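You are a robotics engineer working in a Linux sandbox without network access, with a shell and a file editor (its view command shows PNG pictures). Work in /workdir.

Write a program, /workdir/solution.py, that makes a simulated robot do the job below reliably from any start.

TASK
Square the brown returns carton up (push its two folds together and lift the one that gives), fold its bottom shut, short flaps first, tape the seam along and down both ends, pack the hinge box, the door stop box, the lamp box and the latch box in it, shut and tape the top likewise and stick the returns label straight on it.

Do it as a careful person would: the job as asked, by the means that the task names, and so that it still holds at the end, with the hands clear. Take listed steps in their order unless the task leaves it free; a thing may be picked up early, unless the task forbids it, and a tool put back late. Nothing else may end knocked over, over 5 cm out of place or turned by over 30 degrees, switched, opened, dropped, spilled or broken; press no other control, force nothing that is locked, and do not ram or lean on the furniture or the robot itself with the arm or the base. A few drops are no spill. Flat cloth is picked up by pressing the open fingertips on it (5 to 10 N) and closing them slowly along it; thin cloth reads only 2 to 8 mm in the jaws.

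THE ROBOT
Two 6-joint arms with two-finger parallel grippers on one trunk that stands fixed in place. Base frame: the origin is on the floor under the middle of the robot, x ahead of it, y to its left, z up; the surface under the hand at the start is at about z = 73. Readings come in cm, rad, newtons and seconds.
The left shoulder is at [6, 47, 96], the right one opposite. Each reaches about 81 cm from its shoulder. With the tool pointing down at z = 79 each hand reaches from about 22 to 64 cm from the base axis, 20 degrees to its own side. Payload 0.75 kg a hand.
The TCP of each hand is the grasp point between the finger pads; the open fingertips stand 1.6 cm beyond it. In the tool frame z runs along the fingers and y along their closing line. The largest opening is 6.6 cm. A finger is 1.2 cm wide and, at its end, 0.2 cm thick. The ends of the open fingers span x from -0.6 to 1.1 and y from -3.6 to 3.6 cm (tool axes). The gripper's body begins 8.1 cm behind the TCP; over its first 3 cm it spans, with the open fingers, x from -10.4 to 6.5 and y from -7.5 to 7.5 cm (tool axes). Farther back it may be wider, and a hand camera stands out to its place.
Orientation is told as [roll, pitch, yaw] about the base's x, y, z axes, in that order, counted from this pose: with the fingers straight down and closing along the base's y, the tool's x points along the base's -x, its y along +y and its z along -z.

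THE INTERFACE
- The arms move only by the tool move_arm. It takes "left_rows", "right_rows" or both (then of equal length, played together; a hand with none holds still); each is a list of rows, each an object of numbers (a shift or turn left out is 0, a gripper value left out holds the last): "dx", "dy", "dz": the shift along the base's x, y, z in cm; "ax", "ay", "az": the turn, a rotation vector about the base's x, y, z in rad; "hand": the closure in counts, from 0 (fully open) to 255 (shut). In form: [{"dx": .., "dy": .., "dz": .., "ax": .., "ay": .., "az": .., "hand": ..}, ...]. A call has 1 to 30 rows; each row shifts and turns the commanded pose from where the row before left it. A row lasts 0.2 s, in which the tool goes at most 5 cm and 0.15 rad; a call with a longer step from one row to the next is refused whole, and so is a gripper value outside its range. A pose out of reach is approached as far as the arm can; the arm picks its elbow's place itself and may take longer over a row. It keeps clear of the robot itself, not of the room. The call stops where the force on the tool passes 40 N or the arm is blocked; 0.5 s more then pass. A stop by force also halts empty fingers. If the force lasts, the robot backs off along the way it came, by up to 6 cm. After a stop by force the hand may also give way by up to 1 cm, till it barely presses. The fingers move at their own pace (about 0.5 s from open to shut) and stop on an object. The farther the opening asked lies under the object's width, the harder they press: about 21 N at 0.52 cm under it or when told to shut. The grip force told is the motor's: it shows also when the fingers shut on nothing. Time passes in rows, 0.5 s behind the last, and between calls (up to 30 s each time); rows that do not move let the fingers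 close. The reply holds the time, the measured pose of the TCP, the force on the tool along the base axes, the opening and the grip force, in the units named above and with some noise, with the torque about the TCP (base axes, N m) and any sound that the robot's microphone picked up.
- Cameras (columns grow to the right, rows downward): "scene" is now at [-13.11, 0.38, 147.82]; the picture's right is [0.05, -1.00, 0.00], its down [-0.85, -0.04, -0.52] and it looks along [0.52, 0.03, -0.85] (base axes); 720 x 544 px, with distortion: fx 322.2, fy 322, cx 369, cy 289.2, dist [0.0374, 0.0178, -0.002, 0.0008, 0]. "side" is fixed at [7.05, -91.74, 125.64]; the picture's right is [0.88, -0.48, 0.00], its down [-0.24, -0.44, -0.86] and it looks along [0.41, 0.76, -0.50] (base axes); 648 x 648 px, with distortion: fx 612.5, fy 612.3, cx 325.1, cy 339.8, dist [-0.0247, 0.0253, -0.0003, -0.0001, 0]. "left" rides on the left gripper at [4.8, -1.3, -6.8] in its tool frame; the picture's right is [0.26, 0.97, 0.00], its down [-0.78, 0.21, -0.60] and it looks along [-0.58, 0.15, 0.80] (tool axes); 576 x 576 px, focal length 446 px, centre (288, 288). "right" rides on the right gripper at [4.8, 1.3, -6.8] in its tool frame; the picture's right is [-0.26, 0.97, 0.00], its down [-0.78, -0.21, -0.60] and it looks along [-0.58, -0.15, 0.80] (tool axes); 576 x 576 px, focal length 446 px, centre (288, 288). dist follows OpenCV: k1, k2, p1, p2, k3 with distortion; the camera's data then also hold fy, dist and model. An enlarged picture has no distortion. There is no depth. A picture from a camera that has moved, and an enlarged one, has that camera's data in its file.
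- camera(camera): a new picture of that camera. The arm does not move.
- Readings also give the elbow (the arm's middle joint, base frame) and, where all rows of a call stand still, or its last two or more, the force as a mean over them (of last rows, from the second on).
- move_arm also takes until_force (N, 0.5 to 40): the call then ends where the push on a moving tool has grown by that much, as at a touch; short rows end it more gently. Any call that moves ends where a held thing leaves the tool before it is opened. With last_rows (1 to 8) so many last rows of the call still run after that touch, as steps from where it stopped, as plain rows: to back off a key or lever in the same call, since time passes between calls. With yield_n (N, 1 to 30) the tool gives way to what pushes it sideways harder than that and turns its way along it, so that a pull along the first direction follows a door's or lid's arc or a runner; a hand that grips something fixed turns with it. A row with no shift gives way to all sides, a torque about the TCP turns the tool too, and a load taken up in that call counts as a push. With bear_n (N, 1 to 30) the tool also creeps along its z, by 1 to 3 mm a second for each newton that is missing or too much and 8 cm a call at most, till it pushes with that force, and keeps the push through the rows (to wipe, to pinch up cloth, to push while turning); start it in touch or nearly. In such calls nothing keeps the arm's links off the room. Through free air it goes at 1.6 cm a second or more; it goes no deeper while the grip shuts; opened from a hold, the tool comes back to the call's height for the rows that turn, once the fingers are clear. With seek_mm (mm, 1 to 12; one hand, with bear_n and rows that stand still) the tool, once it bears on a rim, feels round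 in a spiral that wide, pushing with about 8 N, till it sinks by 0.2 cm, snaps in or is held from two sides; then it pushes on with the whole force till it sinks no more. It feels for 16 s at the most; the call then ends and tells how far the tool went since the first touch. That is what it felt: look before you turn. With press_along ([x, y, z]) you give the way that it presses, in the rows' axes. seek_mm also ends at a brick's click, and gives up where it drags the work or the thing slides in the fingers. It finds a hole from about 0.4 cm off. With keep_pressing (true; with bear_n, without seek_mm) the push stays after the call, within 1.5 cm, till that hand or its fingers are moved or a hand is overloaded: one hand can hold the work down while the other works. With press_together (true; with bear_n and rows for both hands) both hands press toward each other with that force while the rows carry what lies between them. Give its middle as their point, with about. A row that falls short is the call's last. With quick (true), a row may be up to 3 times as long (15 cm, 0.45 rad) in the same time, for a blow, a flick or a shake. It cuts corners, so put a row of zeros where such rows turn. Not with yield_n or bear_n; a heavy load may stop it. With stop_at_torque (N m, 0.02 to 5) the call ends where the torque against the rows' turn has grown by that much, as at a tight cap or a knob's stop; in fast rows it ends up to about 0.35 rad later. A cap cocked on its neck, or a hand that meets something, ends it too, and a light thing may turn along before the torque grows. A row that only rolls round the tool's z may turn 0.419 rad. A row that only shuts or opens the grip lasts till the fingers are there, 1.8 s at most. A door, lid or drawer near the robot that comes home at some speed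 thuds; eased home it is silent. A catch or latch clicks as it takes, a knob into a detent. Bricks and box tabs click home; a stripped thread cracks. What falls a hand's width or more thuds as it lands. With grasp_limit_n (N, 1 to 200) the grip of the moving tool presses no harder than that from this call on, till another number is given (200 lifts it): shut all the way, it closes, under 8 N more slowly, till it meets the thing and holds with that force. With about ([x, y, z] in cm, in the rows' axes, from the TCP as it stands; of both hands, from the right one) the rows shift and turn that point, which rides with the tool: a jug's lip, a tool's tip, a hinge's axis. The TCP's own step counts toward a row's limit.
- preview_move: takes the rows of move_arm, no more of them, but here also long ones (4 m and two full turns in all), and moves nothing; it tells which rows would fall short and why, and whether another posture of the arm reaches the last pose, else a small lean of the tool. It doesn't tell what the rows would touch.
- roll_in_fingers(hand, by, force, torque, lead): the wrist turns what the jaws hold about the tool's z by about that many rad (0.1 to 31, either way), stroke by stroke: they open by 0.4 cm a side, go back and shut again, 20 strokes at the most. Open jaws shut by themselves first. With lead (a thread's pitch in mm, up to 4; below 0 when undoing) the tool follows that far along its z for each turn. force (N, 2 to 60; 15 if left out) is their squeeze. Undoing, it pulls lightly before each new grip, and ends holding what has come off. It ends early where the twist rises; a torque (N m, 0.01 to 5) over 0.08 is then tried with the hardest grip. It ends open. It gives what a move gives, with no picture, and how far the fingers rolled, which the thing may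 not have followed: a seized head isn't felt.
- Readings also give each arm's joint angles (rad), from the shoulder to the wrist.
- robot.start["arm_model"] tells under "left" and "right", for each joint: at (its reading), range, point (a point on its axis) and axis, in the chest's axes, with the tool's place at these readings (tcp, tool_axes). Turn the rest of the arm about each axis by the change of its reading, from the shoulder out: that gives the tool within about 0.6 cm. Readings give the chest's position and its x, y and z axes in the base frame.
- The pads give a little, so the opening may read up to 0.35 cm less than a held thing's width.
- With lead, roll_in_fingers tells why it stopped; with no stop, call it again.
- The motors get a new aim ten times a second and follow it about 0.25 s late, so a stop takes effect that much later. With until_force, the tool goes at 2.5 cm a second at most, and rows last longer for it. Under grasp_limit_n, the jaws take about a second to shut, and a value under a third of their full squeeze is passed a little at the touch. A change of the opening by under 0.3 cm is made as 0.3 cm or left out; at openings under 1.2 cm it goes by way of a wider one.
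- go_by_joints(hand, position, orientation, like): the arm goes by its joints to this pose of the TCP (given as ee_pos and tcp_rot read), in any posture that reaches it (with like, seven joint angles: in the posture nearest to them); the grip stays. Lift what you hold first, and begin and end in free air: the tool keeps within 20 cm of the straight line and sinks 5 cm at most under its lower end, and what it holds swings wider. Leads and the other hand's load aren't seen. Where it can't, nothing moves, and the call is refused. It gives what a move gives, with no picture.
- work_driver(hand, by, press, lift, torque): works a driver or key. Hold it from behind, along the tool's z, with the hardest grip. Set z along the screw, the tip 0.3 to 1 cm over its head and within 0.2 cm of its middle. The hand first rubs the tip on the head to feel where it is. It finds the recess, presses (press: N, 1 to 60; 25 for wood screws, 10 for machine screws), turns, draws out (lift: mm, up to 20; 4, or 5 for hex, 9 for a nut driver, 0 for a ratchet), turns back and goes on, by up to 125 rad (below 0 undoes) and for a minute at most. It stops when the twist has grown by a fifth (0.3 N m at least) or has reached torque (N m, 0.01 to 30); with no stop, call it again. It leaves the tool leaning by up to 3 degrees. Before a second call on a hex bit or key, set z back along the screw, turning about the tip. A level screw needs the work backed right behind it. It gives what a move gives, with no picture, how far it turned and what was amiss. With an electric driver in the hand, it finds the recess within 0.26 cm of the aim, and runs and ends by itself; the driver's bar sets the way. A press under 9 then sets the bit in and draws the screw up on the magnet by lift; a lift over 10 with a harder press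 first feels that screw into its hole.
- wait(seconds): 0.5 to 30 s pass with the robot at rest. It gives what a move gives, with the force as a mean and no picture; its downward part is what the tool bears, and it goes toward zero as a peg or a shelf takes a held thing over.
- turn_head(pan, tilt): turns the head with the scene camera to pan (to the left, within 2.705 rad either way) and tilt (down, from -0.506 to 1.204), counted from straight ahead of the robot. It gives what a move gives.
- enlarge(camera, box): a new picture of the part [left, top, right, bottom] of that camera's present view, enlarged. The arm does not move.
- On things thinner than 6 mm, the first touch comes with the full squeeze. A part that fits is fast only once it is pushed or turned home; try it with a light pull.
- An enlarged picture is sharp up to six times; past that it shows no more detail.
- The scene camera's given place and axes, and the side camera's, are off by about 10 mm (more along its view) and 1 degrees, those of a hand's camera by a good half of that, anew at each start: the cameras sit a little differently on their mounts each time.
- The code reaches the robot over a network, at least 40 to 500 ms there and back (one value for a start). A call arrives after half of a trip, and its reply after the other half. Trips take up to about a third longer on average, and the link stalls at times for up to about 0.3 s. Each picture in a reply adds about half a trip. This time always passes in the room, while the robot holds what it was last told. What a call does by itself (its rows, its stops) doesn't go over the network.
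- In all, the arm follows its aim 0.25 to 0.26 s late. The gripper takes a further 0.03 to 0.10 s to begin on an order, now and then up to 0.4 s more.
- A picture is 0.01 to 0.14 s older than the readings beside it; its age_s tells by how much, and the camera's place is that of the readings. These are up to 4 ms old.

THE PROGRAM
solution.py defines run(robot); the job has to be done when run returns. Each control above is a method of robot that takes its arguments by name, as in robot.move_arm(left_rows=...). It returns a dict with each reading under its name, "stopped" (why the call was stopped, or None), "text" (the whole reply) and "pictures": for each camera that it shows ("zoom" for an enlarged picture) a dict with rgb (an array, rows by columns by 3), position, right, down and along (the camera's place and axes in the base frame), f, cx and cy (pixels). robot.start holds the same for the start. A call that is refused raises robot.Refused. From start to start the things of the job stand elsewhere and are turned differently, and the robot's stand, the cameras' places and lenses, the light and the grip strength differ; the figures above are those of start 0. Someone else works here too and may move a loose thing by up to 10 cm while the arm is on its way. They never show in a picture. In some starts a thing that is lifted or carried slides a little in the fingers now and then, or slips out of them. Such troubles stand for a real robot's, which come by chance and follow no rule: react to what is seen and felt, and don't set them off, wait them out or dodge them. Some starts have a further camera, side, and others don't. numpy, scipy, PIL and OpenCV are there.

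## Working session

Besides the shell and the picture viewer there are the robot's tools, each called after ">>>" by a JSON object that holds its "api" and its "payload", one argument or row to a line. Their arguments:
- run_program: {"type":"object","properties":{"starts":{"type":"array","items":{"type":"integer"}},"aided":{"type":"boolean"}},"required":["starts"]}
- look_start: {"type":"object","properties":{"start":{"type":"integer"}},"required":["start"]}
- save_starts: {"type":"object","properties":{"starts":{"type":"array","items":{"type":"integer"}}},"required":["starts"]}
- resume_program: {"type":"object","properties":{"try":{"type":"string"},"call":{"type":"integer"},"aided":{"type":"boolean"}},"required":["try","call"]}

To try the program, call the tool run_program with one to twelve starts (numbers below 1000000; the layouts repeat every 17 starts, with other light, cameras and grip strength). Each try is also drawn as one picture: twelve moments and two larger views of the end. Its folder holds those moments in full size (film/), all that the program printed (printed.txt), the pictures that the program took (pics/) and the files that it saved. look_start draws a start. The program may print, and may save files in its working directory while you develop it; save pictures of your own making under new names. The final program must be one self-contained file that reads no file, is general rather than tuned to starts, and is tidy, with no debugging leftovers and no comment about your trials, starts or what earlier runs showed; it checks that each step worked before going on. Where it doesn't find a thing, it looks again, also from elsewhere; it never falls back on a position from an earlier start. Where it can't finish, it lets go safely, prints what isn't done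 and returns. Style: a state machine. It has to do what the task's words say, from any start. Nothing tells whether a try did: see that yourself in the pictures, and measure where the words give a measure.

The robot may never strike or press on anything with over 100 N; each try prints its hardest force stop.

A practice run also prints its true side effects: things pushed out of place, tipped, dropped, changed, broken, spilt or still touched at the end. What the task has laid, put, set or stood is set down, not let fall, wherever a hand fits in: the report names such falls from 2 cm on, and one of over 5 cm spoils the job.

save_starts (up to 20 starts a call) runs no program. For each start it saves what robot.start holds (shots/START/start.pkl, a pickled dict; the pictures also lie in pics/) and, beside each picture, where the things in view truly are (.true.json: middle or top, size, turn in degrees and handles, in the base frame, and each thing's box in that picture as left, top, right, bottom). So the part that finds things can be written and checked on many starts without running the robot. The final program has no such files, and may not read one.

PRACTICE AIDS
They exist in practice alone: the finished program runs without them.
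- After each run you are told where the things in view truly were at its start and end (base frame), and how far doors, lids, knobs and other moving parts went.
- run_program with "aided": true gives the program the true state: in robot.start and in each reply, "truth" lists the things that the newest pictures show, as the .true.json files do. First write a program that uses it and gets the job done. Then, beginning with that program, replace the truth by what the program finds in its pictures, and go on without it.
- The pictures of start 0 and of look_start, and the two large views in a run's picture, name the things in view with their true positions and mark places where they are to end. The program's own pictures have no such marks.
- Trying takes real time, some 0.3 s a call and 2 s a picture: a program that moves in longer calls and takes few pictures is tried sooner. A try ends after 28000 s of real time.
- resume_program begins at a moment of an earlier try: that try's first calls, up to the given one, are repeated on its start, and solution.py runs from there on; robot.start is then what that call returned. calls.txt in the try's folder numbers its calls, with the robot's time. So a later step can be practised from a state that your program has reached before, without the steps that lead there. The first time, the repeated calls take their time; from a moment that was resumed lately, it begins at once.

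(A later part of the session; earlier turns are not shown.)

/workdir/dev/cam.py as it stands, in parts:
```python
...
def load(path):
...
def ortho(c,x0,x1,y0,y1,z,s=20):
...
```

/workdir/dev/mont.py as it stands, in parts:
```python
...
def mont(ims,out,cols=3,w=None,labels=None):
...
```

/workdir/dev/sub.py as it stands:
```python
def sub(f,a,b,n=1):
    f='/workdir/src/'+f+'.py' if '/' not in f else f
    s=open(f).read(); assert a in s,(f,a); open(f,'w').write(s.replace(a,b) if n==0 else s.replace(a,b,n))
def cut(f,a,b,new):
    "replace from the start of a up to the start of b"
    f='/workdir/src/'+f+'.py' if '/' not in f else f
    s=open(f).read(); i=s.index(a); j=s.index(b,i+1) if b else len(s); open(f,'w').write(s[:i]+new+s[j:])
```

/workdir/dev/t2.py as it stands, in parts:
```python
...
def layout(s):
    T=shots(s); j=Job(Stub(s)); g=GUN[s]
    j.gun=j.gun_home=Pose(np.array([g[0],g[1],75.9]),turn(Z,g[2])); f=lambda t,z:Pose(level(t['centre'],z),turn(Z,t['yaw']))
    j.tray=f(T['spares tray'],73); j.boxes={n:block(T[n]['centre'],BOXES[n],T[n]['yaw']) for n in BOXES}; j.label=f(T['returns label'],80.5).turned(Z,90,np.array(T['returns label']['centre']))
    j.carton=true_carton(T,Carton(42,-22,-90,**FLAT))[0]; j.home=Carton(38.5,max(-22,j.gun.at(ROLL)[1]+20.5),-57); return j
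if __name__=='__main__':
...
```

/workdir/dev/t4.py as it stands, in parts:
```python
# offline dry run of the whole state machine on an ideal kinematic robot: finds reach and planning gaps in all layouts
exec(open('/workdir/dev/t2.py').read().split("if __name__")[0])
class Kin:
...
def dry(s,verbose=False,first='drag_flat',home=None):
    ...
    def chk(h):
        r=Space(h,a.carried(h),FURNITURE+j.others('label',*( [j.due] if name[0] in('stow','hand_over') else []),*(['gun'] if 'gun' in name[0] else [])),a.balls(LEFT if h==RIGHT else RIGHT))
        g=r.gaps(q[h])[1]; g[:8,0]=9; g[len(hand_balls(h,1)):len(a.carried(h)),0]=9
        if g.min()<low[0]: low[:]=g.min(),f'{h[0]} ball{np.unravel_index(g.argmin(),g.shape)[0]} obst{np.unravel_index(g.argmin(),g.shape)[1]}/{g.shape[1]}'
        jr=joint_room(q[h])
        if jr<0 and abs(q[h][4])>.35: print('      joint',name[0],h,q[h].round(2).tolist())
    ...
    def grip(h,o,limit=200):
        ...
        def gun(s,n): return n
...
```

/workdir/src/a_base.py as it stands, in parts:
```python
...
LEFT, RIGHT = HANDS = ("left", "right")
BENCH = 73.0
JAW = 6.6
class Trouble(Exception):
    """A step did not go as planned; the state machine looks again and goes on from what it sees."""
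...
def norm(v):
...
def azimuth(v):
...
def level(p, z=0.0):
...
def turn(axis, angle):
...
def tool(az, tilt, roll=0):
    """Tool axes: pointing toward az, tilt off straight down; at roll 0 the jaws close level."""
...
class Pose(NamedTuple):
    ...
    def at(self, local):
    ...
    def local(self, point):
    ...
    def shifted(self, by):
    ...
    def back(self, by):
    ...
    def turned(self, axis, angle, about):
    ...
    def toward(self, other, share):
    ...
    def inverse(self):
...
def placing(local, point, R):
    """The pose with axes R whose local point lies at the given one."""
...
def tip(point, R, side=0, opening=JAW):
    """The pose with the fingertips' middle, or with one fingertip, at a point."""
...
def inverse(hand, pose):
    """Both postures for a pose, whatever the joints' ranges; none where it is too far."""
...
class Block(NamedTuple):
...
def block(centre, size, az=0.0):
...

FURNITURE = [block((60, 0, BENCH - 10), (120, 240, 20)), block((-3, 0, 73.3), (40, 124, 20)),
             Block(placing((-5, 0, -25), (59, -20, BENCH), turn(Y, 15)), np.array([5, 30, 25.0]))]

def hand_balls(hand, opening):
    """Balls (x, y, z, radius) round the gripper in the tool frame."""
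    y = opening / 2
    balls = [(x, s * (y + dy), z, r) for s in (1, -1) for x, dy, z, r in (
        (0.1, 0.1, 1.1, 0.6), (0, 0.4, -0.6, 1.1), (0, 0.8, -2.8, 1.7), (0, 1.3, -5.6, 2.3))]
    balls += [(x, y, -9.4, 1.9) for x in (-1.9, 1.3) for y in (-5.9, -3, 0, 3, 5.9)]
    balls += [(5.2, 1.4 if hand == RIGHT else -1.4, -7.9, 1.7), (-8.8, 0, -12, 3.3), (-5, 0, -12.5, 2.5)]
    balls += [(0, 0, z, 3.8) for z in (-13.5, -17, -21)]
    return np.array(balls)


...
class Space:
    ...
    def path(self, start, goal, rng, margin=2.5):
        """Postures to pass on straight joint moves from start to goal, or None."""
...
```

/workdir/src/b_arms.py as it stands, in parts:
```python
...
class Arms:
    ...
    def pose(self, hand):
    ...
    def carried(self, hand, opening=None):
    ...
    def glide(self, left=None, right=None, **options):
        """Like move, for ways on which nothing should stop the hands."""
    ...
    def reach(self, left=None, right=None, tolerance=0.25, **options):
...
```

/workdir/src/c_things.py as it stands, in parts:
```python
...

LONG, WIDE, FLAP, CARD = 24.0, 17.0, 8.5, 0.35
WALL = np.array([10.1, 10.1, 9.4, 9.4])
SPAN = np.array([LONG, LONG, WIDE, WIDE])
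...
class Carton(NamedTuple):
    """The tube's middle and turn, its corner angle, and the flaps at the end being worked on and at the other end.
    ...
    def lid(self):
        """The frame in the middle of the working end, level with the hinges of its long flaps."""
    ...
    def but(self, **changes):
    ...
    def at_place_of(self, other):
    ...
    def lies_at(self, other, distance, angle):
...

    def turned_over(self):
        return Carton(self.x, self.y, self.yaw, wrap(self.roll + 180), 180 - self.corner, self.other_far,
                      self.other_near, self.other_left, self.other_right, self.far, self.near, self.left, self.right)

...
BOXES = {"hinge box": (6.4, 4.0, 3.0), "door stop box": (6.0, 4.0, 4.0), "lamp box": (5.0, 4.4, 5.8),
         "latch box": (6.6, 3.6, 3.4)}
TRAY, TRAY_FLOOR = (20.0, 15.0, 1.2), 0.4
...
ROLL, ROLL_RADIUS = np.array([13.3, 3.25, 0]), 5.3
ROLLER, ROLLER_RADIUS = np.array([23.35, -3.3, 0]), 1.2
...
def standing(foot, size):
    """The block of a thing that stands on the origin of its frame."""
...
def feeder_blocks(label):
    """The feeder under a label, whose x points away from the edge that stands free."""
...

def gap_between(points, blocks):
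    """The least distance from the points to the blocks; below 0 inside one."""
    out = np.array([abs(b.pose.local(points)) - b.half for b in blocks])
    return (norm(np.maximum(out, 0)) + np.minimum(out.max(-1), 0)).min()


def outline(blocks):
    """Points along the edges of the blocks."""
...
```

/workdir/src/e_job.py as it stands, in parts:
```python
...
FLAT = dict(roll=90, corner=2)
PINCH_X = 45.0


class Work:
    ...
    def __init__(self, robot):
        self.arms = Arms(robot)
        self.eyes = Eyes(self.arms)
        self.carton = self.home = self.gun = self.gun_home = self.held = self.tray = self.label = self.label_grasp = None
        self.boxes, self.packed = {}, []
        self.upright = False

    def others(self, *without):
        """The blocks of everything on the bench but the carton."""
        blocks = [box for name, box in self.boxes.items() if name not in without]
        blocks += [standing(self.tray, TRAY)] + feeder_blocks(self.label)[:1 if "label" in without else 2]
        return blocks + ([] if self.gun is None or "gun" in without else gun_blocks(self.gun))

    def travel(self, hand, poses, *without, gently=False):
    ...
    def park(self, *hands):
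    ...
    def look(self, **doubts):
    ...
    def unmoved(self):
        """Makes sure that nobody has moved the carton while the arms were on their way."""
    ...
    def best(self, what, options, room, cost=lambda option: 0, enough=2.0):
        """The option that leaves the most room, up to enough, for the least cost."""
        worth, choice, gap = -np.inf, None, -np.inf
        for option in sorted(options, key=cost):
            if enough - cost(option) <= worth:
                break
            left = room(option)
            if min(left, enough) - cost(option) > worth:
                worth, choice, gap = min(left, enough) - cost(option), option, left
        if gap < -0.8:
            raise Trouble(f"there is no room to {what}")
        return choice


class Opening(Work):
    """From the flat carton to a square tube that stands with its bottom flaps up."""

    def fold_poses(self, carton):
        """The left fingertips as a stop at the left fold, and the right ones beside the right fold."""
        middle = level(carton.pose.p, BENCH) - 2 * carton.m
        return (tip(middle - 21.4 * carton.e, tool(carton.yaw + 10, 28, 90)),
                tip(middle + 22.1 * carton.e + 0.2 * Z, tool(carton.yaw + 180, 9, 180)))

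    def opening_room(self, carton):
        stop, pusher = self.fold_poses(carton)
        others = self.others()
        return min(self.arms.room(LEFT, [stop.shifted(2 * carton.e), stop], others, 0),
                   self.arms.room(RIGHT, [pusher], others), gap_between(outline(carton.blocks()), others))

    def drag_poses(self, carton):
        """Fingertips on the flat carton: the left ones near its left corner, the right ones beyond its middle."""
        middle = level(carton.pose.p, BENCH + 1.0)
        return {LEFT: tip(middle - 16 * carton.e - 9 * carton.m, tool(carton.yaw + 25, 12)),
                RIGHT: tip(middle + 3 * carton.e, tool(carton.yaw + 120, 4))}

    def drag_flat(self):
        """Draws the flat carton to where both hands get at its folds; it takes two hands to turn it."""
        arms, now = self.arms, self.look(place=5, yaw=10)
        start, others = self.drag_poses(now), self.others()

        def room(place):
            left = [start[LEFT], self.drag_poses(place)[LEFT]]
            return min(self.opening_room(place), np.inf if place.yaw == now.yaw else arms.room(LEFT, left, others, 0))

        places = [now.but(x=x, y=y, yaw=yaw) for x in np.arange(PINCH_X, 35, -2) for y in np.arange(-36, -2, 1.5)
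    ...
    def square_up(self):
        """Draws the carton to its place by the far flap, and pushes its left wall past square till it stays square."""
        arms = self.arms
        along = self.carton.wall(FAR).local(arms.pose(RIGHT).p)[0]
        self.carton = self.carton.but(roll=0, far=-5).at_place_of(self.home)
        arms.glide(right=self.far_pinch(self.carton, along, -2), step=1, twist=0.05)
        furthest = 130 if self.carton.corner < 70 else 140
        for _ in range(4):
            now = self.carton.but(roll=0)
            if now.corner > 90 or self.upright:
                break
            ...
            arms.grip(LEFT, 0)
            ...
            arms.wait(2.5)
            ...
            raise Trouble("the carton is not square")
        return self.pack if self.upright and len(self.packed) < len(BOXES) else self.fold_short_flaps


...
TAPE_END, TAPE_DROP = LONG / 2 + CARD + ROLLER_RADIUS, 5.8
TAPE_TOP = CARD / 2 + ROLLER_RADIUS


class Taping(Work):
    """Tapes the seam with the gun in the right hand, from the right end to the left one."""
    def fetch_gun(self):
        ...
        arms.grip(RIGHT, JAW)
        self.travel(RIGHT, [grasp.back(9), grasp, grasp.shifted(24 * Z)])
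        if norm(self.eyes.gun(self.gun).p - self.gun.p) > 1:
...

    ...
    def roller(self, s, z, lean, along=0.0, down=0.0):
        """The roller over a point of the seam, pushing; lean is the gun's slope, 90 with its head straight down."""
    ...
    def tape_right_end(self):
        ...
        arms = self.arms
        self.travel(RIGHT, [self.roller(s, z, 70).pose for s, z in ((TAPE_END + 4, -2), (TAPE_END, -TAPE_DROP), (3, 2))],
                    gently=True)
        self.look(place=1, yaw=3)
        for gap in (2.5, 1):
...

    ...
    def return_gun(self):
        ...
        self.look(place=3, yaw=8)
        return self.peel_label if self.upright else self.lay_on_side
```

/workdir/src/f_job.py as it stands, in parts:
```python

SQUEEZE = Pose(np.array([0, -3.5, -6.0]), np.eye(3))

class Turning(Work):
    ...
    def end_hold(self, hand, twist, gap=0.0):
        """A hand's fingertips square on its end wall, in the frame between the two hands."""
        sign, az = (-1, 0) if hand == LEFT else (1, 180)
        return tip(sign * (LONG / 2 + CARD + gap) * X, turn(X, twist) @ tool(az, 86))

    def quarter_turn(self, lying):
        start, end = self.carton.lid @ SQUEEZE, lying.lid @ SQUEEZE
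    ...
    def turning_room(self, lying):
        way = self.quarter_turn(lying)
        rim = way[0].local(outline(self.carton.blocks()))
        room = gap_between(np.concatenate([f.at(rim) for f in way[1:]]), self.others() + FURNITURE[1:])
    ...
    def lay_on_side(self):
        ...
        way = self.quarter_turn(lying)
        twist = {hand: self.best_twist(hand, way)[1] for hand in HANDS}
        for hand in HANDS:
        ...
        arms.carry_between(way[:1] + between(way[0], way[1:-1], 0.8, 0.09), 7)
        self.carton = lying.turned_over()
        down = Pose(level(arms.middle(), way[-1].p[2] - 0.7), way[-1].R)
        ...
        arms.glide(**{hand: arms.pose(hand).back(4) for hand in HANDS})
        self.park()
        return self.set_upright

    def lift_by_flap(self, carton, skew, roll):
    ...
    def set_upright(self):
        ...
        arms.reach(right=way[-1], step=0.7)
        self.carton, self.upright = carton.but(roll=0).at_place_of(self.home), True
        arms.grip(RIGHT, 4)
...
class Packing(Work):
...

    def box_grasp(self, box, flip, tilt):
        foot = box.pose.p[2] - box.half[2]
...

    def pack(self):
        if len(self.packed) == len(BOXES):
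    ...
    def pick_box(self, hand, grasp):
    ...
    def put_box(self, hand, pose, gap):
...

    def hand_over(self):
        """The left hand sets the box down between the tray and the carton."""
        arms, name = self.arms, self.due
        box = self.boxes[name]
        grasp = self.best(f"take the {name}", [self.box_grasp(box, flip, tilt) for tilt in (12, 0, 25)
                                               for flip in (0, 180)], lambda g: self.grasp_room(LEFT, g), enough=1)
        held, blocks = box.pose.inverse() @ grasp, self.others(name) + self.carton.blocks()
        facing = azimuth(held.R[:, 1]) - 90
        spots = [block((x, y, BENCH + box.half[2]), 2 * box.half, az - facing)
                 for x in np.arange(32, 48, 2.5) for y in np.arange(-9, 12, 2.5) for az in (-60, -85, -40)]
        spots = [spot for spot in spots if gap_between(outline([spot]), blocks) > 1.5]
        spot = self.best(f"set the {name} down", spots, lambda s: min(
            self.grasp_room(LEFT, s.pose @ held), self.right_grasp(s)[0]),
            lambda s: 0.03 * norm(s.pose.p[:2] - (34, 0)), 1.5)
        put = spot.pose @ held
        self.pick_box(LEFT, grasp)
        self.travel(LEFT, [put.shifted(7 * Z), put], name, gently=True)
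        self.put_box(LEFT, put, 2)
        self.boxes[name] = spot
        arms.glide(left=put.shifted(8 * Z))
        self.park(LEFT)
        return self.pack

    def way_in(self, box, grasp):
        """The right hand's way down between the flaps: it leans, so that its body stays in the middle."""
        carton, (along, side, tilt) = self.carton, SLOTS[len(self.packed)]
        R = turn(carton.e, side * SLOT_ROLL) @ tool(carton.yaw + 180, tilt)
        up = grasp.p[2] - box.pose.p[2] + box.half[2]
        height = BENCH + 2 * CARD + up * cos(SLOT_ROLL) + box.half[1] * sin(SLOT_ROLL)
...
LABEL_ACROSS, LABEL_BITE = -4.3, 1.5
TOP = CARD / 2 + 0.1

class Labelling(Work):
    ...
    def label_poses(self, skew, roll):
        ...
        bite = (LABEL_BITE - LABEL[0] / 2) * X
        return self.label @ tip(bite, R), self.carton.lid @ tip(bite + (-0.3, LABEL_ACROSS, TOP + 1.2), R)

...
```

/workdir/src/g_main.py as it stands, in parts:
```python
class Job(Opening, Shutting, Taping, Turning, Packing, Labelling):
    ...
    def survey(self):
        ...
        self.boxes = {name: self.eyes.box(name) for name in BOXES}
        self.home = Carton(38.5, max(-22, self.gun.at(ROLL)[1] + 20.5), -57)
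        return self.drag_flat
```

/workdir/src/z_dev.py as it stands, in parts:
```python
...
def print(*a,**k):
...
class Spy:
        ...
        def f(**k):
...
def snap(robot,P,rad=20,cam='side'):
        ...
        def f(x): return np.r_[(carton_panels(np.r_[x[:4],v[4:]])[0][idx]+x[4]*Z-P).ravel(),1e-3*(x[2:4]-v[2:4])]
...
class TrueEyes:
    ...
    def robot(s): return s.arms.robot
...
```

```bash
cd /workdir; python3 - <<'E'
exec(open('/workdir/dev/sub.py').read())
sub('e_job','''        self.carton = self.home = self.gun = self.gun_home = self.held = self.tray = self.label = self.label_grasp = None
        self.boxes, self.packed = {}, []
        self.upright = False
''','''        self.carton = self.gun = self.gun_home = self.held = self.tray = self.label = self.label_grasp = None
        self.boxes, self.packed = {}, []
        self.stage = BOTTOM

    @property
    def home(self):
        """Where the carton is worked on: clear of the tape gun, and out of the boxes' way or in both hands' reach."""
        return Carton(38.5, max(-28 if self.stage == PACKING else -22, self.gun_home.at(ROLL)[1] + 20.5), -57)
''')
sub('e_job','PINCH_X = 45.0\n','''PINCH_X = 45.0
BOTTOM, TURNING, PACKING, TOP, LABELLING = range(5)
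''')
sub('e_job','''            raise Trouble(f"there is no room to {what}")
        return choice
''','''            raise Trouble(f"there is no room to {what}")
        return choice

    def shove(self, goal):
        """Pushes the standing carton toward a place, with the fingertips on one of its walls."""
        arms, now, others = self.arms, self.carton, self.others()

        def fingers(way, side, along, hand, skew, tilt):
            walls = [c.wall(side) for c in way]
            poses = [tip(w.at((along, 1.5, 0.6)), tool(azimuth(-w.R[:, 2]) + skew, tilt)) for w in walls]
            return [poses[0].shifted(3 * walls[0].R[:, 2])] + poses

        def room(option):
            poses, hand = fingers(*option), option[3]
            return min(arms.room(hand, poses, others, 0), arms.room(hand, poses[:1], now.blocks(), 0),
                       gap_between(outline(option[0][-1].blocks()), others))

        def cost(option):
            end = option[0][-1]
            return 0.5 * np.hypot(end.x - goal.x, end.y - goal.y) + 0.17 * abs(end.yaw - goal.yaw) + abs(option[4]) / 90

        pushes = [(now.pushed(side, along, distance), side, along) for side in range(4)
                  for along in np.linspace(-0.4, 0.4, 9) * SPAN[side] for distance in (2, 4, 6, 8, 10, 12)]
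        option = self.best("push the carton", [(*push, *how) for push in pushes for how in
                                               itertools.product(HANDS[::-1], (0, 40, -40), (35, 55))], room, cost, 1.5)
        poses, hand = fingers(*option), option[3]
        arms.grip(hand, 0)
        self.travel(hand, poses)
        self.unmoved()
        arms.glide(**{hand: poses[1:]}, step=1)
        arms.glide(**{hand: poses[-1].back(4)})
        self.carton = option[0][-1]
        self.park(hand)
''')
sub('c_things','''    def turned_over(self):''','''    def pushed(self, side, along, distance):
        """The places that the standing carton slides through when a wall is pushed at a point along it."""
        way = [self]
        for _ in range(6):
            now, wall = way[-1], way[-1].wall(side)
            lever = np.cross(wall.R[:, 2], wall.at((along, 0, 0)) - now.pose.p)[2]
            step = distance / 6 / (1 + (lever / SPREAD) ** 2)
            way.append(now.but(x=now.x - step * wall.R[0, 2], y=now.y - step * wall.R[1, 2],
                               yaw=now.yaw + np.degrees(step * lever / SPREAD ** 2)))
        return way

    def turned_over(self):''')
sub('c_things','LONG, WIDE, FLAP, CARD = 24.0, 17.0, 8.5, 0.35','LONG, WIDE, FLAP, CARD, SPREAD = 24.0, 17.0, 8.5, 0.35, 12.5')
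sub('e_job',"if now.corner > 90 or self.upright:","if now.corner > 90 or self.stage != BOTTOM:")
sub('e_job',"return self.pack if self.upright and len(self.packed) < len(BOXES) else self.fold_short_flaps","return self.pack if self.stage == PACKING else self.fold_short_flaps")
sub('e_job',"        return self.peel_label if self.upright else self.lay_on_side","        self.stage += 1\n        return self.peel_label if self.stage == LABELLING else self.lay_on_side")
sub('g_main',"        self.home = Carton(38.5, max(-22, self.gun.at(ROLL)[1] + 20.5), -57)\n","")
sub('/workdir/dev/t2.py',"; j.home=Carton(38.5,max(-22,j.gun.at(ROLL)[1]+20.5),-57)","")
sub('f_job',"SQUEEZE = Pose(np.array([0, -3.5, -6.0]), np.eye(3))","SQUEEZE = Pose(np.array([0, -4.5, -5.3]), np.eye(3))")
sub('f_job',"tool(az, 86))","tool(az, 84))")
cut('f_job','    def quarter_turn','        twist = {hand','''    def lying(self, carton):
        return carton.but(x=PINCH_X, roll=-90)

    def quarter_turn(self, carton):
        """The frames between the hands from where the carton stands to where it lies."""
        start, end = carton.lid @ SQUEEZE, self.lying(carton).lid @ SQUEEZE
        return [start] + [start.toward(end, f).shifted(6 * Z) for f in np.linspace(0, 1, 7)] + [end]

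    def best_twist(self, hand, way):
        """The room that a hand has on the way in its best twist, and that twist."""
        blocks, best = self.others(), (-99, 0)
        for twist in (75, 90, 45, 0, -30):
            poses = [way[0] @ self.end_hold(hand, twist, 3)] + [f @ self.end_hold(hand, twist) for f in way]
            best = max(best, (self.arms.room(hand, poses + [poses[-1].back(3)], blocks, 4), twist))
            if best[0] > 1.5:
                break
        return best

    def turning_room(self, carton):
        way = self.quarter_turn(carton)
        rim = way[0].local(outline(carton.blocks()))
        return min(gap_between(np.concatenate([f.at(rim) for f in way]), self.others() + FURNITURE[1:]),
                   *(self.best_twist(hand, way)[0] for hand in HANDS))

    def lay_on_side(self):
        """Both hands take the carton between them and lay it down with its open end toward the robot."""
        arms, carton = self.arms, self.look(place=5, yaw=10)
        places = [carton.but(x=43.5, y=self.home.y + aside, yaw=yaw) for yaw in (-86, -92) for aside in (2, -1, 5)]
        goal = self.best("turn the carton", places, self.turning_room, enough=1.3)
        if self.turning_room(carton) < min(self.turning_room(goal), 1.3) - 0.7 and not carton.lies_at(goal, 1, 3):
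            self.shove(goal)
            return self.lay_on_side
        way = self.quarter_turn(carton)
''')
sub('f_job',"        way = self.quarter_turn(lying)\n","        way = self.quarter_turn(self.carton)\n")
sub('f_job',"self.carton = lying.turned_over()","self.carton, self.stage = self.lying(self.carton).turned_over(), PACKING")
sub('f_job',"self.carton, self.upright = carton.but(roll=0).at_place_of(self.home), True","self.carton = carton.but(roll=0).at_place_of(self.home)")
sub('f_job',"            self.park()\n            return self.fold_short_flaps","            self.park()\n            self.stage = TOP\n            return self.fold_short_flaps")
s=open('/workdir/src/f_job.py').read().replace("TOP = CARD / 2 + 0.1","FACE = CARD / 2 + 0.1").replace("TOP + 1.2","FACE + 1.2").replace("TOP + z","FACE + z"); open('/workdir/src/f_job.py','w').write(s)
E
export OMP_NUM_THREADS=1; (timeout 550 python3 dev/t4.py 0 1 2 3 4 5 6 7 8 >/tmp/o1 2>&1 & timeout 550 python3 dev/t4.py 9 10 11 12 13 14 15 16 >/tmp/o2 2>&1; wait); cat /tmp/o1 /tmp/o2 | cut -c1-700
```

```text
0 15s hand_over -0.2 l ball6 obst4/14 0s
1 11s hand_over -0.1 l ball24 obst3/11 0s
2 10s hand_over -0.0 l ball24 obst6/14 0s | hand_over -0.0 l ball24 obst3/11 0s
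3 10s hand_over -0.2 l ball24 obst6/14 0s | hand_over -1.2 l ball24 obst4/12 0s
4 10s hand_over -0.2 l ball24 obst6/14 0s
5 11s lay_label -1.5 l ball25 obst2/11 0s
6 16s fetch_gun -1.4 r ball26 obst2/10 0s | return_gun -1.4 r ball26 obst2/10 3s | hand_over -0.2 l ball6 obst4/14 0s | hand_over -0.2 l ball24 obst4/12 0s | fetch_gun -1.4 r ball26 obst2/6 0s | return_gun -1.4 r ball26 obst2/6 2s
7 10s hand_over FAILS: there is no room to take the hinge box
8 13s return_gun -0.1 r ball29 obst2/10 1s | hand_over -0.2 l ball24 obst6/14 0s | hand_over -0.6 l ball24 obst3/11 0s | return_gun -0.1 r ball29 obst2/6 0s
9 11s hand_over -0.6 l ball24 obst6/14 0s | hand_over -0.0 l ball24 obst4/12 0s
10 15s hand_over -1.4 l ball24 obst4/12 0s | hand_over -0.3 l ball24 obst3/11 0s
11 12s hand_over -0.0 l ball24 obst3/11 0s
12 11s hand_over -0.2 l ball24 obst6/14 0s | hand_over -0.4 l ball24 obst4/12 0s
13 11s hand_over -0.2 l ball24 obst3/11 0s
14 10s hand_over -0.5 l ball24 obst6/14 0s
15 11s hand_over -0.3 l ball24 obst3/11 0s | lay_label -0.3 l ball25 obst2/11 0s
16 12s fetch_gun -5.5 r ball27 obst2/10 0s | tape_right_end -3.2 r ball28 obst2/10 1s | return_gun -5.4 r ball27 obst2/10 3s | hand_over -0.1 l ball24 obst6/14 0s | hand_over -0.0 l ball24 obst5/13 0s | hand_over -0.1 l ball24 obst3/11 0s | fetch_gun -5.5 r ball27 obst2/6 0s | tape_right_end -1.6 r ball27 obst2/6 1s | tape_left_end FAILS: the right arm can't reach [ 39. -25. 103.]
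```

```bash
cd /workdir; cat dev/lay.py dev/cam.py
```

```text
import json,glob,numpy as np,cv2
from cam import *
from mont import mont
def truth(s):
    T={}
    for f in glob.glob(f'/workdir/shots/{s}/pics/*.true.json'):
        for t in json.load(open(f))['things']: T[t['name'].replace('brown returns carton','C')]=t
    return T
if __name__=='__main__':
    ims=[]
    for s in range(17):
        c=load(glob.glob(f'/workdir/shots/{s}/pics/*scene.png')[0]); T=truth(s)
        im=ortho(c,12,82,-90,50,73,3.4).copy()
        px=lambda p:(int((50-p[1])*3.4),int((82-p[0])*3.4))
        for r,sh in((62,47),(60,-47)): cv2.circle(im,px((6,sh)),int(r*3.4),(0,255,255),1)
        cv2.drawMarker(im,px((38,-15)),(255,0,0),cv2.MARKER_CROSS,8)
        ims.append(im); C=T.get('C',dict(yaw=0,centre=[0,0])); a=np.radians(C['yaw']); e=np.array([np.cos(a),np.sin(a)]); L=np.array(C['centre'][:2])-12*e
        print(s,'L',L.round(0),'R',(L+41*e).round(0),'yaw',C['yaw'],'dL %.0f'%np.hypot(*(L-[6,47])),'tray',T.get('spares tray',{}).get('centre'),T.get('spares tray',{}).get('yaw'),'lab',T.get('returns label',{}).get('centre'),T.get('returns label',{}).get('yaw'))
    mont(ims,'/workdir/v/a.png',4,476,[str(i) for i in range(17)])
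import numpy as np, json, cv2
from PIL import Image
def load(path):
    c=json.load(open(path.replace('.png','.json')))
    for k in('position','right','down','along','dist'):
        if k in c: c[k]=np.array(c[k],float)
    c['rgb']=np.array(Image.open(path).convert('RGB'))
    return c
def proj(c,P):
    P=np.atleast_2d(P)-c['position']
    x=P@c['right'];y=P@c['down'];z=P@c['along']
    x=x/z;y=y/z
    if 'dist' in c:
        k1,k2,p1,p2,k3=c['dist'];r2=x*x+y*y;g=1+k1*r2+k2*r2*r2+k3*r2**3
        x,y=x*g+2*p1*x*y+p2*(r2+2*x*x),y*g+p1*(r2+2*y*y)+2*p2*x*y
    return np.stack([c['f']*x+c['cx'],c.get('fy',c['f'])*y+c['cy']],-1)
def ray(c,uv):
    uv=np.atleast_2d(np.array(uv,float))
    K=np.array([[c['f'],0,c['cx']],[0,c.get('fy',c['f']),c['cy']],[0,0,1]])
    n=cv2.undistortPoints(uv[:,None],K,c.get('dist',np.zeros(5)))[:,0]
    d=n[:,:1]*c['right']+n[:,1:]*c['down']+c['along']
    return d/np.linalg.norm(d,axis=1,keepdims=True)
def hit(c,uv,z):
    d=ray(c,uv); return c['position']+d*((z-c['position'][2])/d[:,2])[:,None]
def ortho(c,x0,x1,y0,y1,z,s=20):
    xs=np.arange(x1,x0,-1/s);ys=np.arange(y1,y0,-1/s)
    X,Y=np.meshgrid(xs,ys,indexing='ij')
    uv=proj(c,np.stack([X.ravel(),Y.ravel(),np.full(X.size,z)],1)).reshape(*X.shape,2).astype(np.float32)
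    return cv2.remap(c['rgb'],uv[...,0],uv[...,1],cv2.INTER_CUBIC)
```

```bash
cd /workdir/dev; cat > /tmp/t.py <<'E'
import sys; sys.path.insert(0,'/workdir/dev')
from lay import *
ims=[]
for s in (6,8,16,5,15,13,2,9):
    c=load(glob.glob(f'/workdir/shots/{s}/pics/*scene.png')[0])
    im=ortho(c,15,95,-80,30,73,4.3).copy(); px=lambda p:(int((30-p[1])*4.3),int((95-p[0])*4.3))
    for x in range(20,95,10):
        for y in range(-70,30,10): cv2.circle(im,px((x,y)),3 if x==60 and y==-40 else 1,(255,0,0),-1)
    ims.append(im)
mont(ims,'/workdir/v/a.png',4,473,['6','8','16','5','15','13','2','9'])
E
python3 /tmp/t.py
```

```text
(no output)
```

View /workdir/v/a.png

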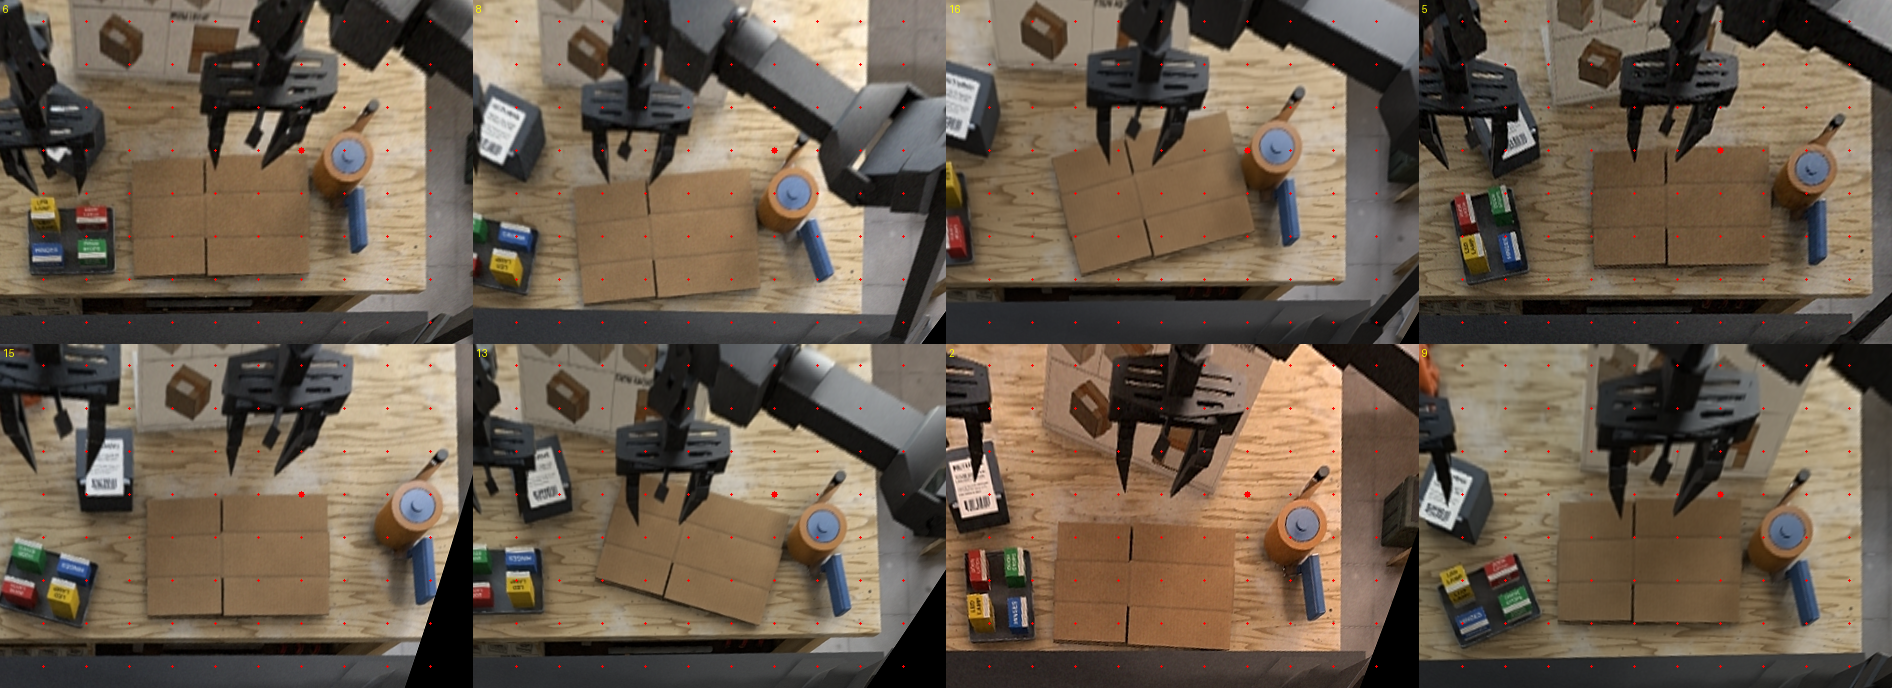

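```bash
cd /workdir; python3 - <<'E'
exec(open('/workdir/dev/sub.py').read())
cut('a_base','FURNITURE = [','def hand_balls','''FURNITURE = [block((60, 0, BENCH - 10), (120, 240, 20)), block((-3, 0, 73.3), (40, 124, 20))]


''')
sub('c_things','def gap_between(','''def board_block(gun):
    """Where the leaning board with the leaflet may stand: beyond the tape gun's head."""
    return Block(placing((-5, 0, -25), (max(59, gun.p[0] + 25.5), -20, BENCH), turn(Y, 15)), np.array([5, 30, 25.0]))


def gap_between(''')
sub('e_job','blocks += [standing(self.tray, TRAY)] + feeder_blocks(self.label)[:1 if "label" in without else 2]','''blocks += [standing(self.tray, TRAY), board_block(self.gun_home)]
        blocks += feeder_blocks(self.label)[:1 if "label" in without else 2]''')
cut('f_job','    def box_grasp(','    def pack(self)','''    def box_grasp(self, box, flip, tilt, along=0.0):
        foot = box.pose.p[2] - box.half[2]
        up = max(2.4 if foot < BENCH + 0.2 else 2.9, 2 * box.half[2] - 1.8)
        return Pose(level(box.pose.at(along * X), foot + up), tool(azimuth(box.pose.R[:, 0]) + flip, tilt))

    def grasp_room(self, hand, grasp):
        blocks = self.others(self.due) + self.carton.blocks()
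        return self.arms.room(hand, [grasp.shifted(8 * Z), grasp], blocks, self.box_opening())

    def box_opening(self):
        return min(2 * self.boxes[self.due].half[1] + 1.8, JAW)

    def right_grasp(self, box):
        """The room for the right hand's better grasp of a box, and that grasp."""
        grasps = [self.box_grasp(box, flip, SLOTS[len(self.packed)][2]) for flip in (0, 180)]
        return max(((self.grasp_room(RIGHT, grasp), grasp) for grasp in grasps), key=lambda b: b[0])

''')
cut('f_job','    def hand_over(','    def way_in(','''    def hand_over(self):
        """Sets the box down between the tray and the carton, where the right hand can take it as it needs to."""
        arms, name = self.arms, self.due
        box = self.boxes[name]

        def leant(lean, *how):
            grasp = self.box_grasp(box, *how)
            return grasp.turned(box.pose.R[:, 0], lean, grasp.p)

        hand, lean, *how = self.best(
            f"take the {name}", list(itertools.product(HANDS, (0, 9, -9), (0, 180), (12, 0, 25, 38), (0, 1, -1))),
            lambda o: self.grasp_room(o[0], leant(*o[1:])), lambda o: abs(o[1]) / 20 + abs(o[4]) / 4 + o[3] / 200, 0.8)
        held, blocks = box.pose.inverse() @ leant(0, *how), self.others(name) + self.carton.blocks()
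        spots = [block((x, y, BENCH + box.half[2]), 2 * box.half, az - how[0] + (0 if hand == LEFT else 150))
                 for x in np.arange(32, 48, 2.5) for y in np.arange(-9, 12, 2.5) for az in (-60, -85, -40)]
        spot = self.best(f"set the {name} down", [s for s in spots if gap_between(outline([s]), blocks) > 1.5],
                         lambda s: min(self.grasp_room(hand, s.pose @ held), self.right_grasp(s)[0]),
                         lambda s: 0.03 * norm(s.pose.p[:2] - (34, 0)), 1.5)
        put = spot.pose @ held
        self.pick_box(hand, leant(lean, *how))
        self.travel(hand, [put.shifted(7 * Z), put], name, gently=True)
        self.put_box(hand, put, 2)
        self.boxes[name] = spot
        arms.glide(**{hand: put.shifted(8 * Z)})
        self.park(hand)
        return self.pack

''')
sub('e_job',"[grasp.back(9), grasp, grasp.shifted(24 * Z)])","[grasp.back(9), grasp, grasp.shifted(24 * Z)])")
cut('e_job','        self.travel(RIGHT, [self.roller(s, z, 70).pose','        self.look(place=1, yaw=3)','''        self.travel(RIGHT, [self.roller(*stop).pose for stop in TAPE_WAY], gently=True)
''')
sub('e_job','TAPE_TOP = CARD / 2 + ROLLER_RADIUS\n','''TAPE_TOP = CARD / 2 + ROLLER_RADIUS
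TAPE_WAY = ((TAPE_END + 4, -2, 70), (TAPE_END, -TAPE_DROP, 70), (TAPE_END, 2, 70), (3, 2, 76), (-12, 2, 100),
            (-13, 2, 150), (-TAPE_END, -TAPE_DROP, 150))
''')
sub('/workdir/dev/t4.py',"g[len(hand_balls(h,1)):len(a.carried(h)),0]=9","g[len(hand_balls(h,1)):len(a.carried(h)),0]=9\n        if name[0] in('stow','hand_over'): g[len(hand_balls(h,1)):len(a.carried(h))]=9")
E
export OMP_NUM_THREADS=1; (timeout 550 python3 dev/t4.py 0 1 2 3 4 5 6 7 8 >/tmp/o1 2>&1 & timeout 550 python3 dev/t4.py 9 10 11 12 13 14 15 16 >/tmp/o2 2>&1; wait); cat /tmp/o1 /tmp/o2 | cut -c1-700
cat > dev/cfg.py <<'E'
TRACE=()
def _s(j): snap(j.arms.robot,j.carton.lid.p,20)
HOOK={k:_s for k in('crease_right_flap','fold_far_flap','fold_near_flap','fetch_gun','tape_left_end','return_gun','lay_on_side','set_upright','press_label')}
LOOPS=12
E
python3 dev/mx.py
```

```text
0 14s 
1 11s 
2 10s 
3 11s hand_over -0.0 l ball2 obst3/14 1s
4 10s 
5 9s 
6 9s 
7 15s 
8 13s 
9 10s 
10 15s 
11 1s drag_flat FAILS: there is no room to open the carton
12 5s hand_over FAILS: there is no room to set the hinge box down
13 9s 
14 9s 
15 9s 
16 9s return_gun -0.0 r ball29 obst7/10 0s | return_gun -0.0 r ball29 obst3/6 0s
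```

```bash
cd /workdir; python3 - <<'E'
exec(open('/workdir/dev/sub.py').read())
sub('e_job','''        blocks += [standing(self.tray, TRAY), board_block(self.gun_home)]
''','''        blocks += [standing(self.tray, TRAY)] + [board_block(self.gun_home)] * ("board" not in without)
''')
sub('e_job','''        others = self.others()
        return min(self.arms.room(LEFT, [stop.shifted(2''','''        others = self.others("board")
        return min(self.arms.room(LEFT, [stop.shifted(2''')
E
cat > /tmp/t.py <<'E'
exec(open('/workdir/dev/t2.py').read().split("if __name__")[0])
for s in (12,0,11):
  j=layout(s); j.stage=PACKING; j.carton=j.home.but(other_near=90,other_far=90,other_left=90,other_right=90); box=j.boxes['hinge box']; print(j.carton[:3])
  for x in (32,34.5,37):
    for y in (-9,-6.5,-4,-1.5):
      o=[]
      for az in(-60,-85,-110,-130):
        sp=block((x,y,74.5),2*box.half,az)
        o.append('%.1f/'%gap_between(outline([sp]),j.others('hinge box')+j.carton.blocks())+','.join('%.1f'%j.grasp_room(LEFT,j.box_grasp(sp,0,t).shifted(.5*Z)) for t in(0,12,25,38))+'/%.1f'%j.right_grasp(sp)[0])
      print(s,x,y,'  '.join(o))
E
python3 /tmp/t.py
```

```text
(38.5, -28, -57)
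12 32 -9 3.8/-99.0,-2.3,0.9,4.0/1.7  3.4/-99.0,-1.6,1.3,1.8/1.9  3.6/-99.0,0.1,2.1,1.8/0.8  4.3/-99.0,-0.7,0.3,0.7/-0.6
12 32 -6.5 3.4/-2.9,-0.2,3.0,1.9/1.3  3.5/-1.8,0.5,2.1,-0.0/1.0  3.6/0.2,2.1,2.2,0.6/0.6  3.3/0.2,1.4,1.8,0.5/0.1
12 32 -4 0.9/-0.8,1.9,2.0,0.7/0.8  1.1/0.2,2.6,1.8,-0.2/0.7  1.2/1.9,3.2,1.9,0.3/1.4  0.9/1.9,2.5,2.0,0.4/2.1
12 32 -1.5 0.3/0.0,0.1,0.3,0.5/0.0  0.3/0.9,1.1,0.8,-0.2/0.4  0.3/1.0,1.2,0.8,0.1/0.6  0.3/0.2,0.4,-0.1,-0.7/-0.3
12 34.5 -9 2.5/-99.0,-3.3,-0.4,2.9/0.3  2.0/-99.0,-2.9,-0.1,1.5/0.6  2.2/-99.0,-1.2,0.7,1.1/1.2  2.9/-99.0,-99.0,-0.9,-0.5/-1.0
12 34.5 -6.5 3.0/-99.0,-1.5,1.7,1.3/1.2  3.1/-99.0,-0.8,2.0,-0.1/1.4  3.2/-99.0,0.9,2.4,0.4/0.3  3.0/-99.0,0.4,1.0,0.4/-0.6
12 34.5 -4 0.6/-1.7,0.7,1.4,-0.2/0.8  0.7/-1.1,1.3,1.8,-0.2/-0.2  0.8/1.1,2.6,2.4,0.5/0.0  0.6/1.1,1.9,1.8,0.4/0.8
12 34.5 -1.5 0.3/0.0,0.0,-0.1,-0.4/-0.4  0.0/0.5,0.7,0.5,-0.2/0.1  0.3/0.7,0.9,0.4,-0.2/0.2  0.3/0.0,0.1,-0.3,-0.6/-0.4
12 37 -9 1.2/-99.0,-3.4,-1.6,1.6/-0.9  0.9/-99.0,-99.0,-1.5,1.5/-0.8  0.9/-99.0,-99.0,-0.6,0.8/-0.2  1.6/-99.0,-99.0,-99.0,-99.0/-1.3
12 37 -6.5 2.6/-99.0,-1.6,0.9,0.9/1.6  2.8/-99.0,-2.2,0.7,0.9/0.6  2.8/-99.0,-0.5,1.5,0.4/-1.1  2.6/-99.0,-99.0,-0.2,-0.2/-1.5
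12 37 -4 0.3/-0.8,0.8,1.1,-0.2/0.7  0.4/-2.5,-0.0,2.4,1.1/-2.3  0.4/-0.0,1.6,2.4,0.4/-0.1  0.3/-0.0,1.0,1.3,0.9/-0.6
12 37 -1.5 -0.7/-0.1,-0.2,-0.3,-0.4/-0.4  -0.5/-0.3,0.4,0.5,-0.1/-0.6  -0.3/0.3,0.5,0.8,0.4/-0.2  -0.7/0.0,0.0,0.1,-0.1/-0.4
(38.5, -28, -57)
0 32 -9 3.8/-99.0,-2.3,0.9,4.1/1.7  3.4/-99.0,-1.6,1.3,1.9/1.9  3.6/-99.0,0.1,2.1,2.0/0.8  4.3/-99.0,-0.7,0.3,0.7/-0.6
0 32 -6.5 3.9/-2.9,-0.2,3.0,2.4/1.3  4.4/-1.8,0.5,2.1,-0.0/1.1  3.9/0.2,2.1,2.1,0.1/0.6  3.9/0.2,1.4,1.8,1.3/0.1
0 32 -4 1.4/-0.8,1.9,2.6,1.4/0.8  1.9/0.2,2.6,1.8,-0.2/0.7  1.4/1.9,3.2,1.8,-0.1/1.4  1.5/1.9,2.5,2.1,0.6/2.2
0 32 -1.5 0.3/0.7,0.9,0.8,0.2/0.5  0.3/1.9,2.1,1.8,-0.2/1.5  0.3/0.9,1.1,0.7,-0.0/0.5  0.3/0.2,0.3,-0.1,-0.6/-0.3
0 34.5 -9 2.5/-99.0,-3.3,-0.4,2.9/0.3  2.0/-99.0,-2.9,-0.1,2.0/0.6  2.2/-99.0,-1.2,0.7,2.0/1.2  2.9/-99.0,-99.0,-0.9,-0.5/-1.0
0 34.5 -6.5 4.0/-99.0,-1.5,1.7,1.2/1.4  4.1/-99.0,-0.8,2.0,0.0/1.4  4.0/-99.0,0.9,2.5,0.9/0.3  4.1/-99.0,0.4,1.0,0.9/-0.6
0 34.5 -4 1.5/-1.7,0.7,1.8,-0.1/0.8  2.0/-1.1,1.3,1.8,-0.2/-0.2  1.6/1.1,2.6,2.6,0.7/0.0  1.6/1.1,1.9,2.1,0.4/0.8
0 34.5 -1.5 0.3/0.8,1.0,0.8,-0.1/0.3  0.3/1.0,2.3,1.8,-0.2/0.4  0.3/1.0,1.2,0.8,0.2/0.6  0.3/0.3,0.4,0.0,-0.5/-0.2
0 37 -9 1.2/-99.0,-3.4,-1.6,1.6/-0.9  0.9/-99.0,-99.0,-1.5,1.6/-0.8  0.9/-99.0,-99.0,-0.6,0.9/-0.2  1.6/-99.0,-99.0,-99.0,-99.0/-1.3
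0 37 -6.5 3.4/-99.0,-1.6,0.9,1.3/1.5  3.4/-99.0,-2.2,0.7,0.7/0.6  3.0/-99.0,-0.5,1.5,0.2/-1.1  3.7/-99.0,-99.0,-0.2,-0.2/-1.5
0 37 -4 1.7/-0.8,0.8,1.9,-0.2/1.0  2.1/-2.5,-0.0,1.6,0.5/-2.3  1.7/-0.0,1.6,1.5,0.0/-0.1  1.7/-0.0,1.0,1.0,0.0/-0.6
0 37 -1.5 0.3/1.0,1.2,0.8,-0.2/0.4  0.3/-0.3,1.0,0.5,0.4/-0.6  0.3/1.1,1.3,0.7,-0.2/0.7  0.3/0.4,0.5,0.7,0.0/-0.0
(38.5, -28, -57)
11 32 -9 3.8/-99.0,-2.3,0.9,3.8/1.7  3.4/-99.0,-1.6,1.3,1.9/1.9  3.6/-99.0,0.1,2.1,2.6/0.8  4.3/-99.0,-0.7,0.3,0.7/-0.6
11 32 -6.5 3.7/-2.9,-0.2,2.5,1.4/0.5  3.9/-1.8,0.5,0.9,-0.6/0.9  3.8/0.2,2.1,2.0,1.5/0.6  3.7/0.2,1.4,1.8,1.7/0.1
11 32 -4 1.2/-0.8,1.9,0.5,-1.1/-0.9  1.5/0.2,1.7,-0.0,-2.0/0.3  1.4/1.9,2.4,1.5,0.7/1.4  1.2/1.9,2.1,1.0,-0.0/2.2
11 32 -1.5 0.3/0.3,0.4,-0.0,-1.6/-0.2  0.3/1.3,1.5,-0.0,-2.0/0.9  0.3/1.1,1.0,-0.1,-1.2/0.7  0.3/0.3,0.2,-0.5,-1.2/-0.2
11 34.5 -9 2.5/-99.0,-3.3,-0.4,2.9/0.3  2.0/-99.0,-2.9,-0.1,2.2/0.6  2.2/-99.0,-1.2,0.7,2.0/1.2  2.9/-99.0,-99.0,-0.9,-0.5/-1.0
11 34.5 -6.5 3.4/-99.0,-1.5,1.7,1.2/0.5  3.7/-99.0,-0.8,1.4,0.2/1.4  3.6/-99.0,0.9,2.5,1.7/0.3  3.4/-99.0,0.4,1.0,0.9/-0.6
11 34.5 -4 1.0/-1.7,0.7,0.3,-1.3/-0.6  1.3/-1.1,1.3,0.7,-0.2/-0.2  1.1/1.1,2.6,1.8,0.8/0.0  1.0/1.1,1.9,1.6,1.2/0.8
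11 34.5 -1.5 0.3/0.1,0.3,-0.0,-2.0/-0.4  0.3/1.0,1.3,0.5,-0.4/0.4  0.3/0.9,0.9,-0.1,-0.8/0.4  0.3/0.1,0.3,0.4,0.4/-0.4
11 37 -9 1.2/-99.0,-3.4,-1.6,1.6/-0.9  0.9/-99.0,-99.0,-1.5,1.6/-0.8  0.9/-99.0,-99.0,-0.6,1.2/-0.2  1.6/-99.0,-99.0,-99.0,-99.0/-1.3
11 37 -6.5 3.2/-99.0,-1.6,0.9,1.1/1.6  3.4/-99.0,-2.2,0.7,0.9/0.6  3.0/-99.0,-0.5,1.5,0.4/-1.1  3.2/-99.0,-99.0,-0.2,-0.2/-1.5
11 37 -4 0.8/-0.8,0.8,0.5,-1.0/1.1  1.0/-2.5,-0.0,1.7,0.3/-2.3  0.9/-0.0,1.6,1.5,0.0/-0.1  0.8/-0.0,1.0,0.7,-0.1/-0.6
11 37 -1.5 0.3/0.0,0.1,0.2,-1.3/-0.4  0.3/-0.3,1.2,0.9,0.0/-0.6  0.3/0.7,0.9,0.8,0.0/0.2  0.3/0.0,0.1,-0.2,-0.9/-0.4
```

```bash
cd /workdir; python3 - <<'E'
exec(open('/workdir/dev/sub.py').read())
sub('f_job',"for az in (-60, -85, -40)]","for az in (-60, -85, -110)]")
sub('f_job',"(12, 0, 25, 38)","(22, 10, 0, 36)")
sub('f_job',"o[3] / 200","abs(o[3] - 22) / 100")
sub('f_job',"(0 if hand == LEFT else 150)","(0 if hand == LEFT else 180)")
E
export OMP_NUM_THREADS=1; (timeout 550 python3 dev/t4.py 11 0 7 >/tmp/o1 2>&1 & timeout 550 python3 dev/t4.py 12 3 1 >/tmp/o2 2>&1; wait); cat /tmp/o1 /tmp/o2 | cut -c1-700; python3 dev/mx.py
```

```text
11 12s 
0 13s hand_over -0.1 l ball6 obst3/14 1s
7 15s 
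12 11s hand_over -0.0 l ball2 obst3/14 0s
3 12s hand_over -0.1 l ball6 obst3/14 0s
1 12s 
```

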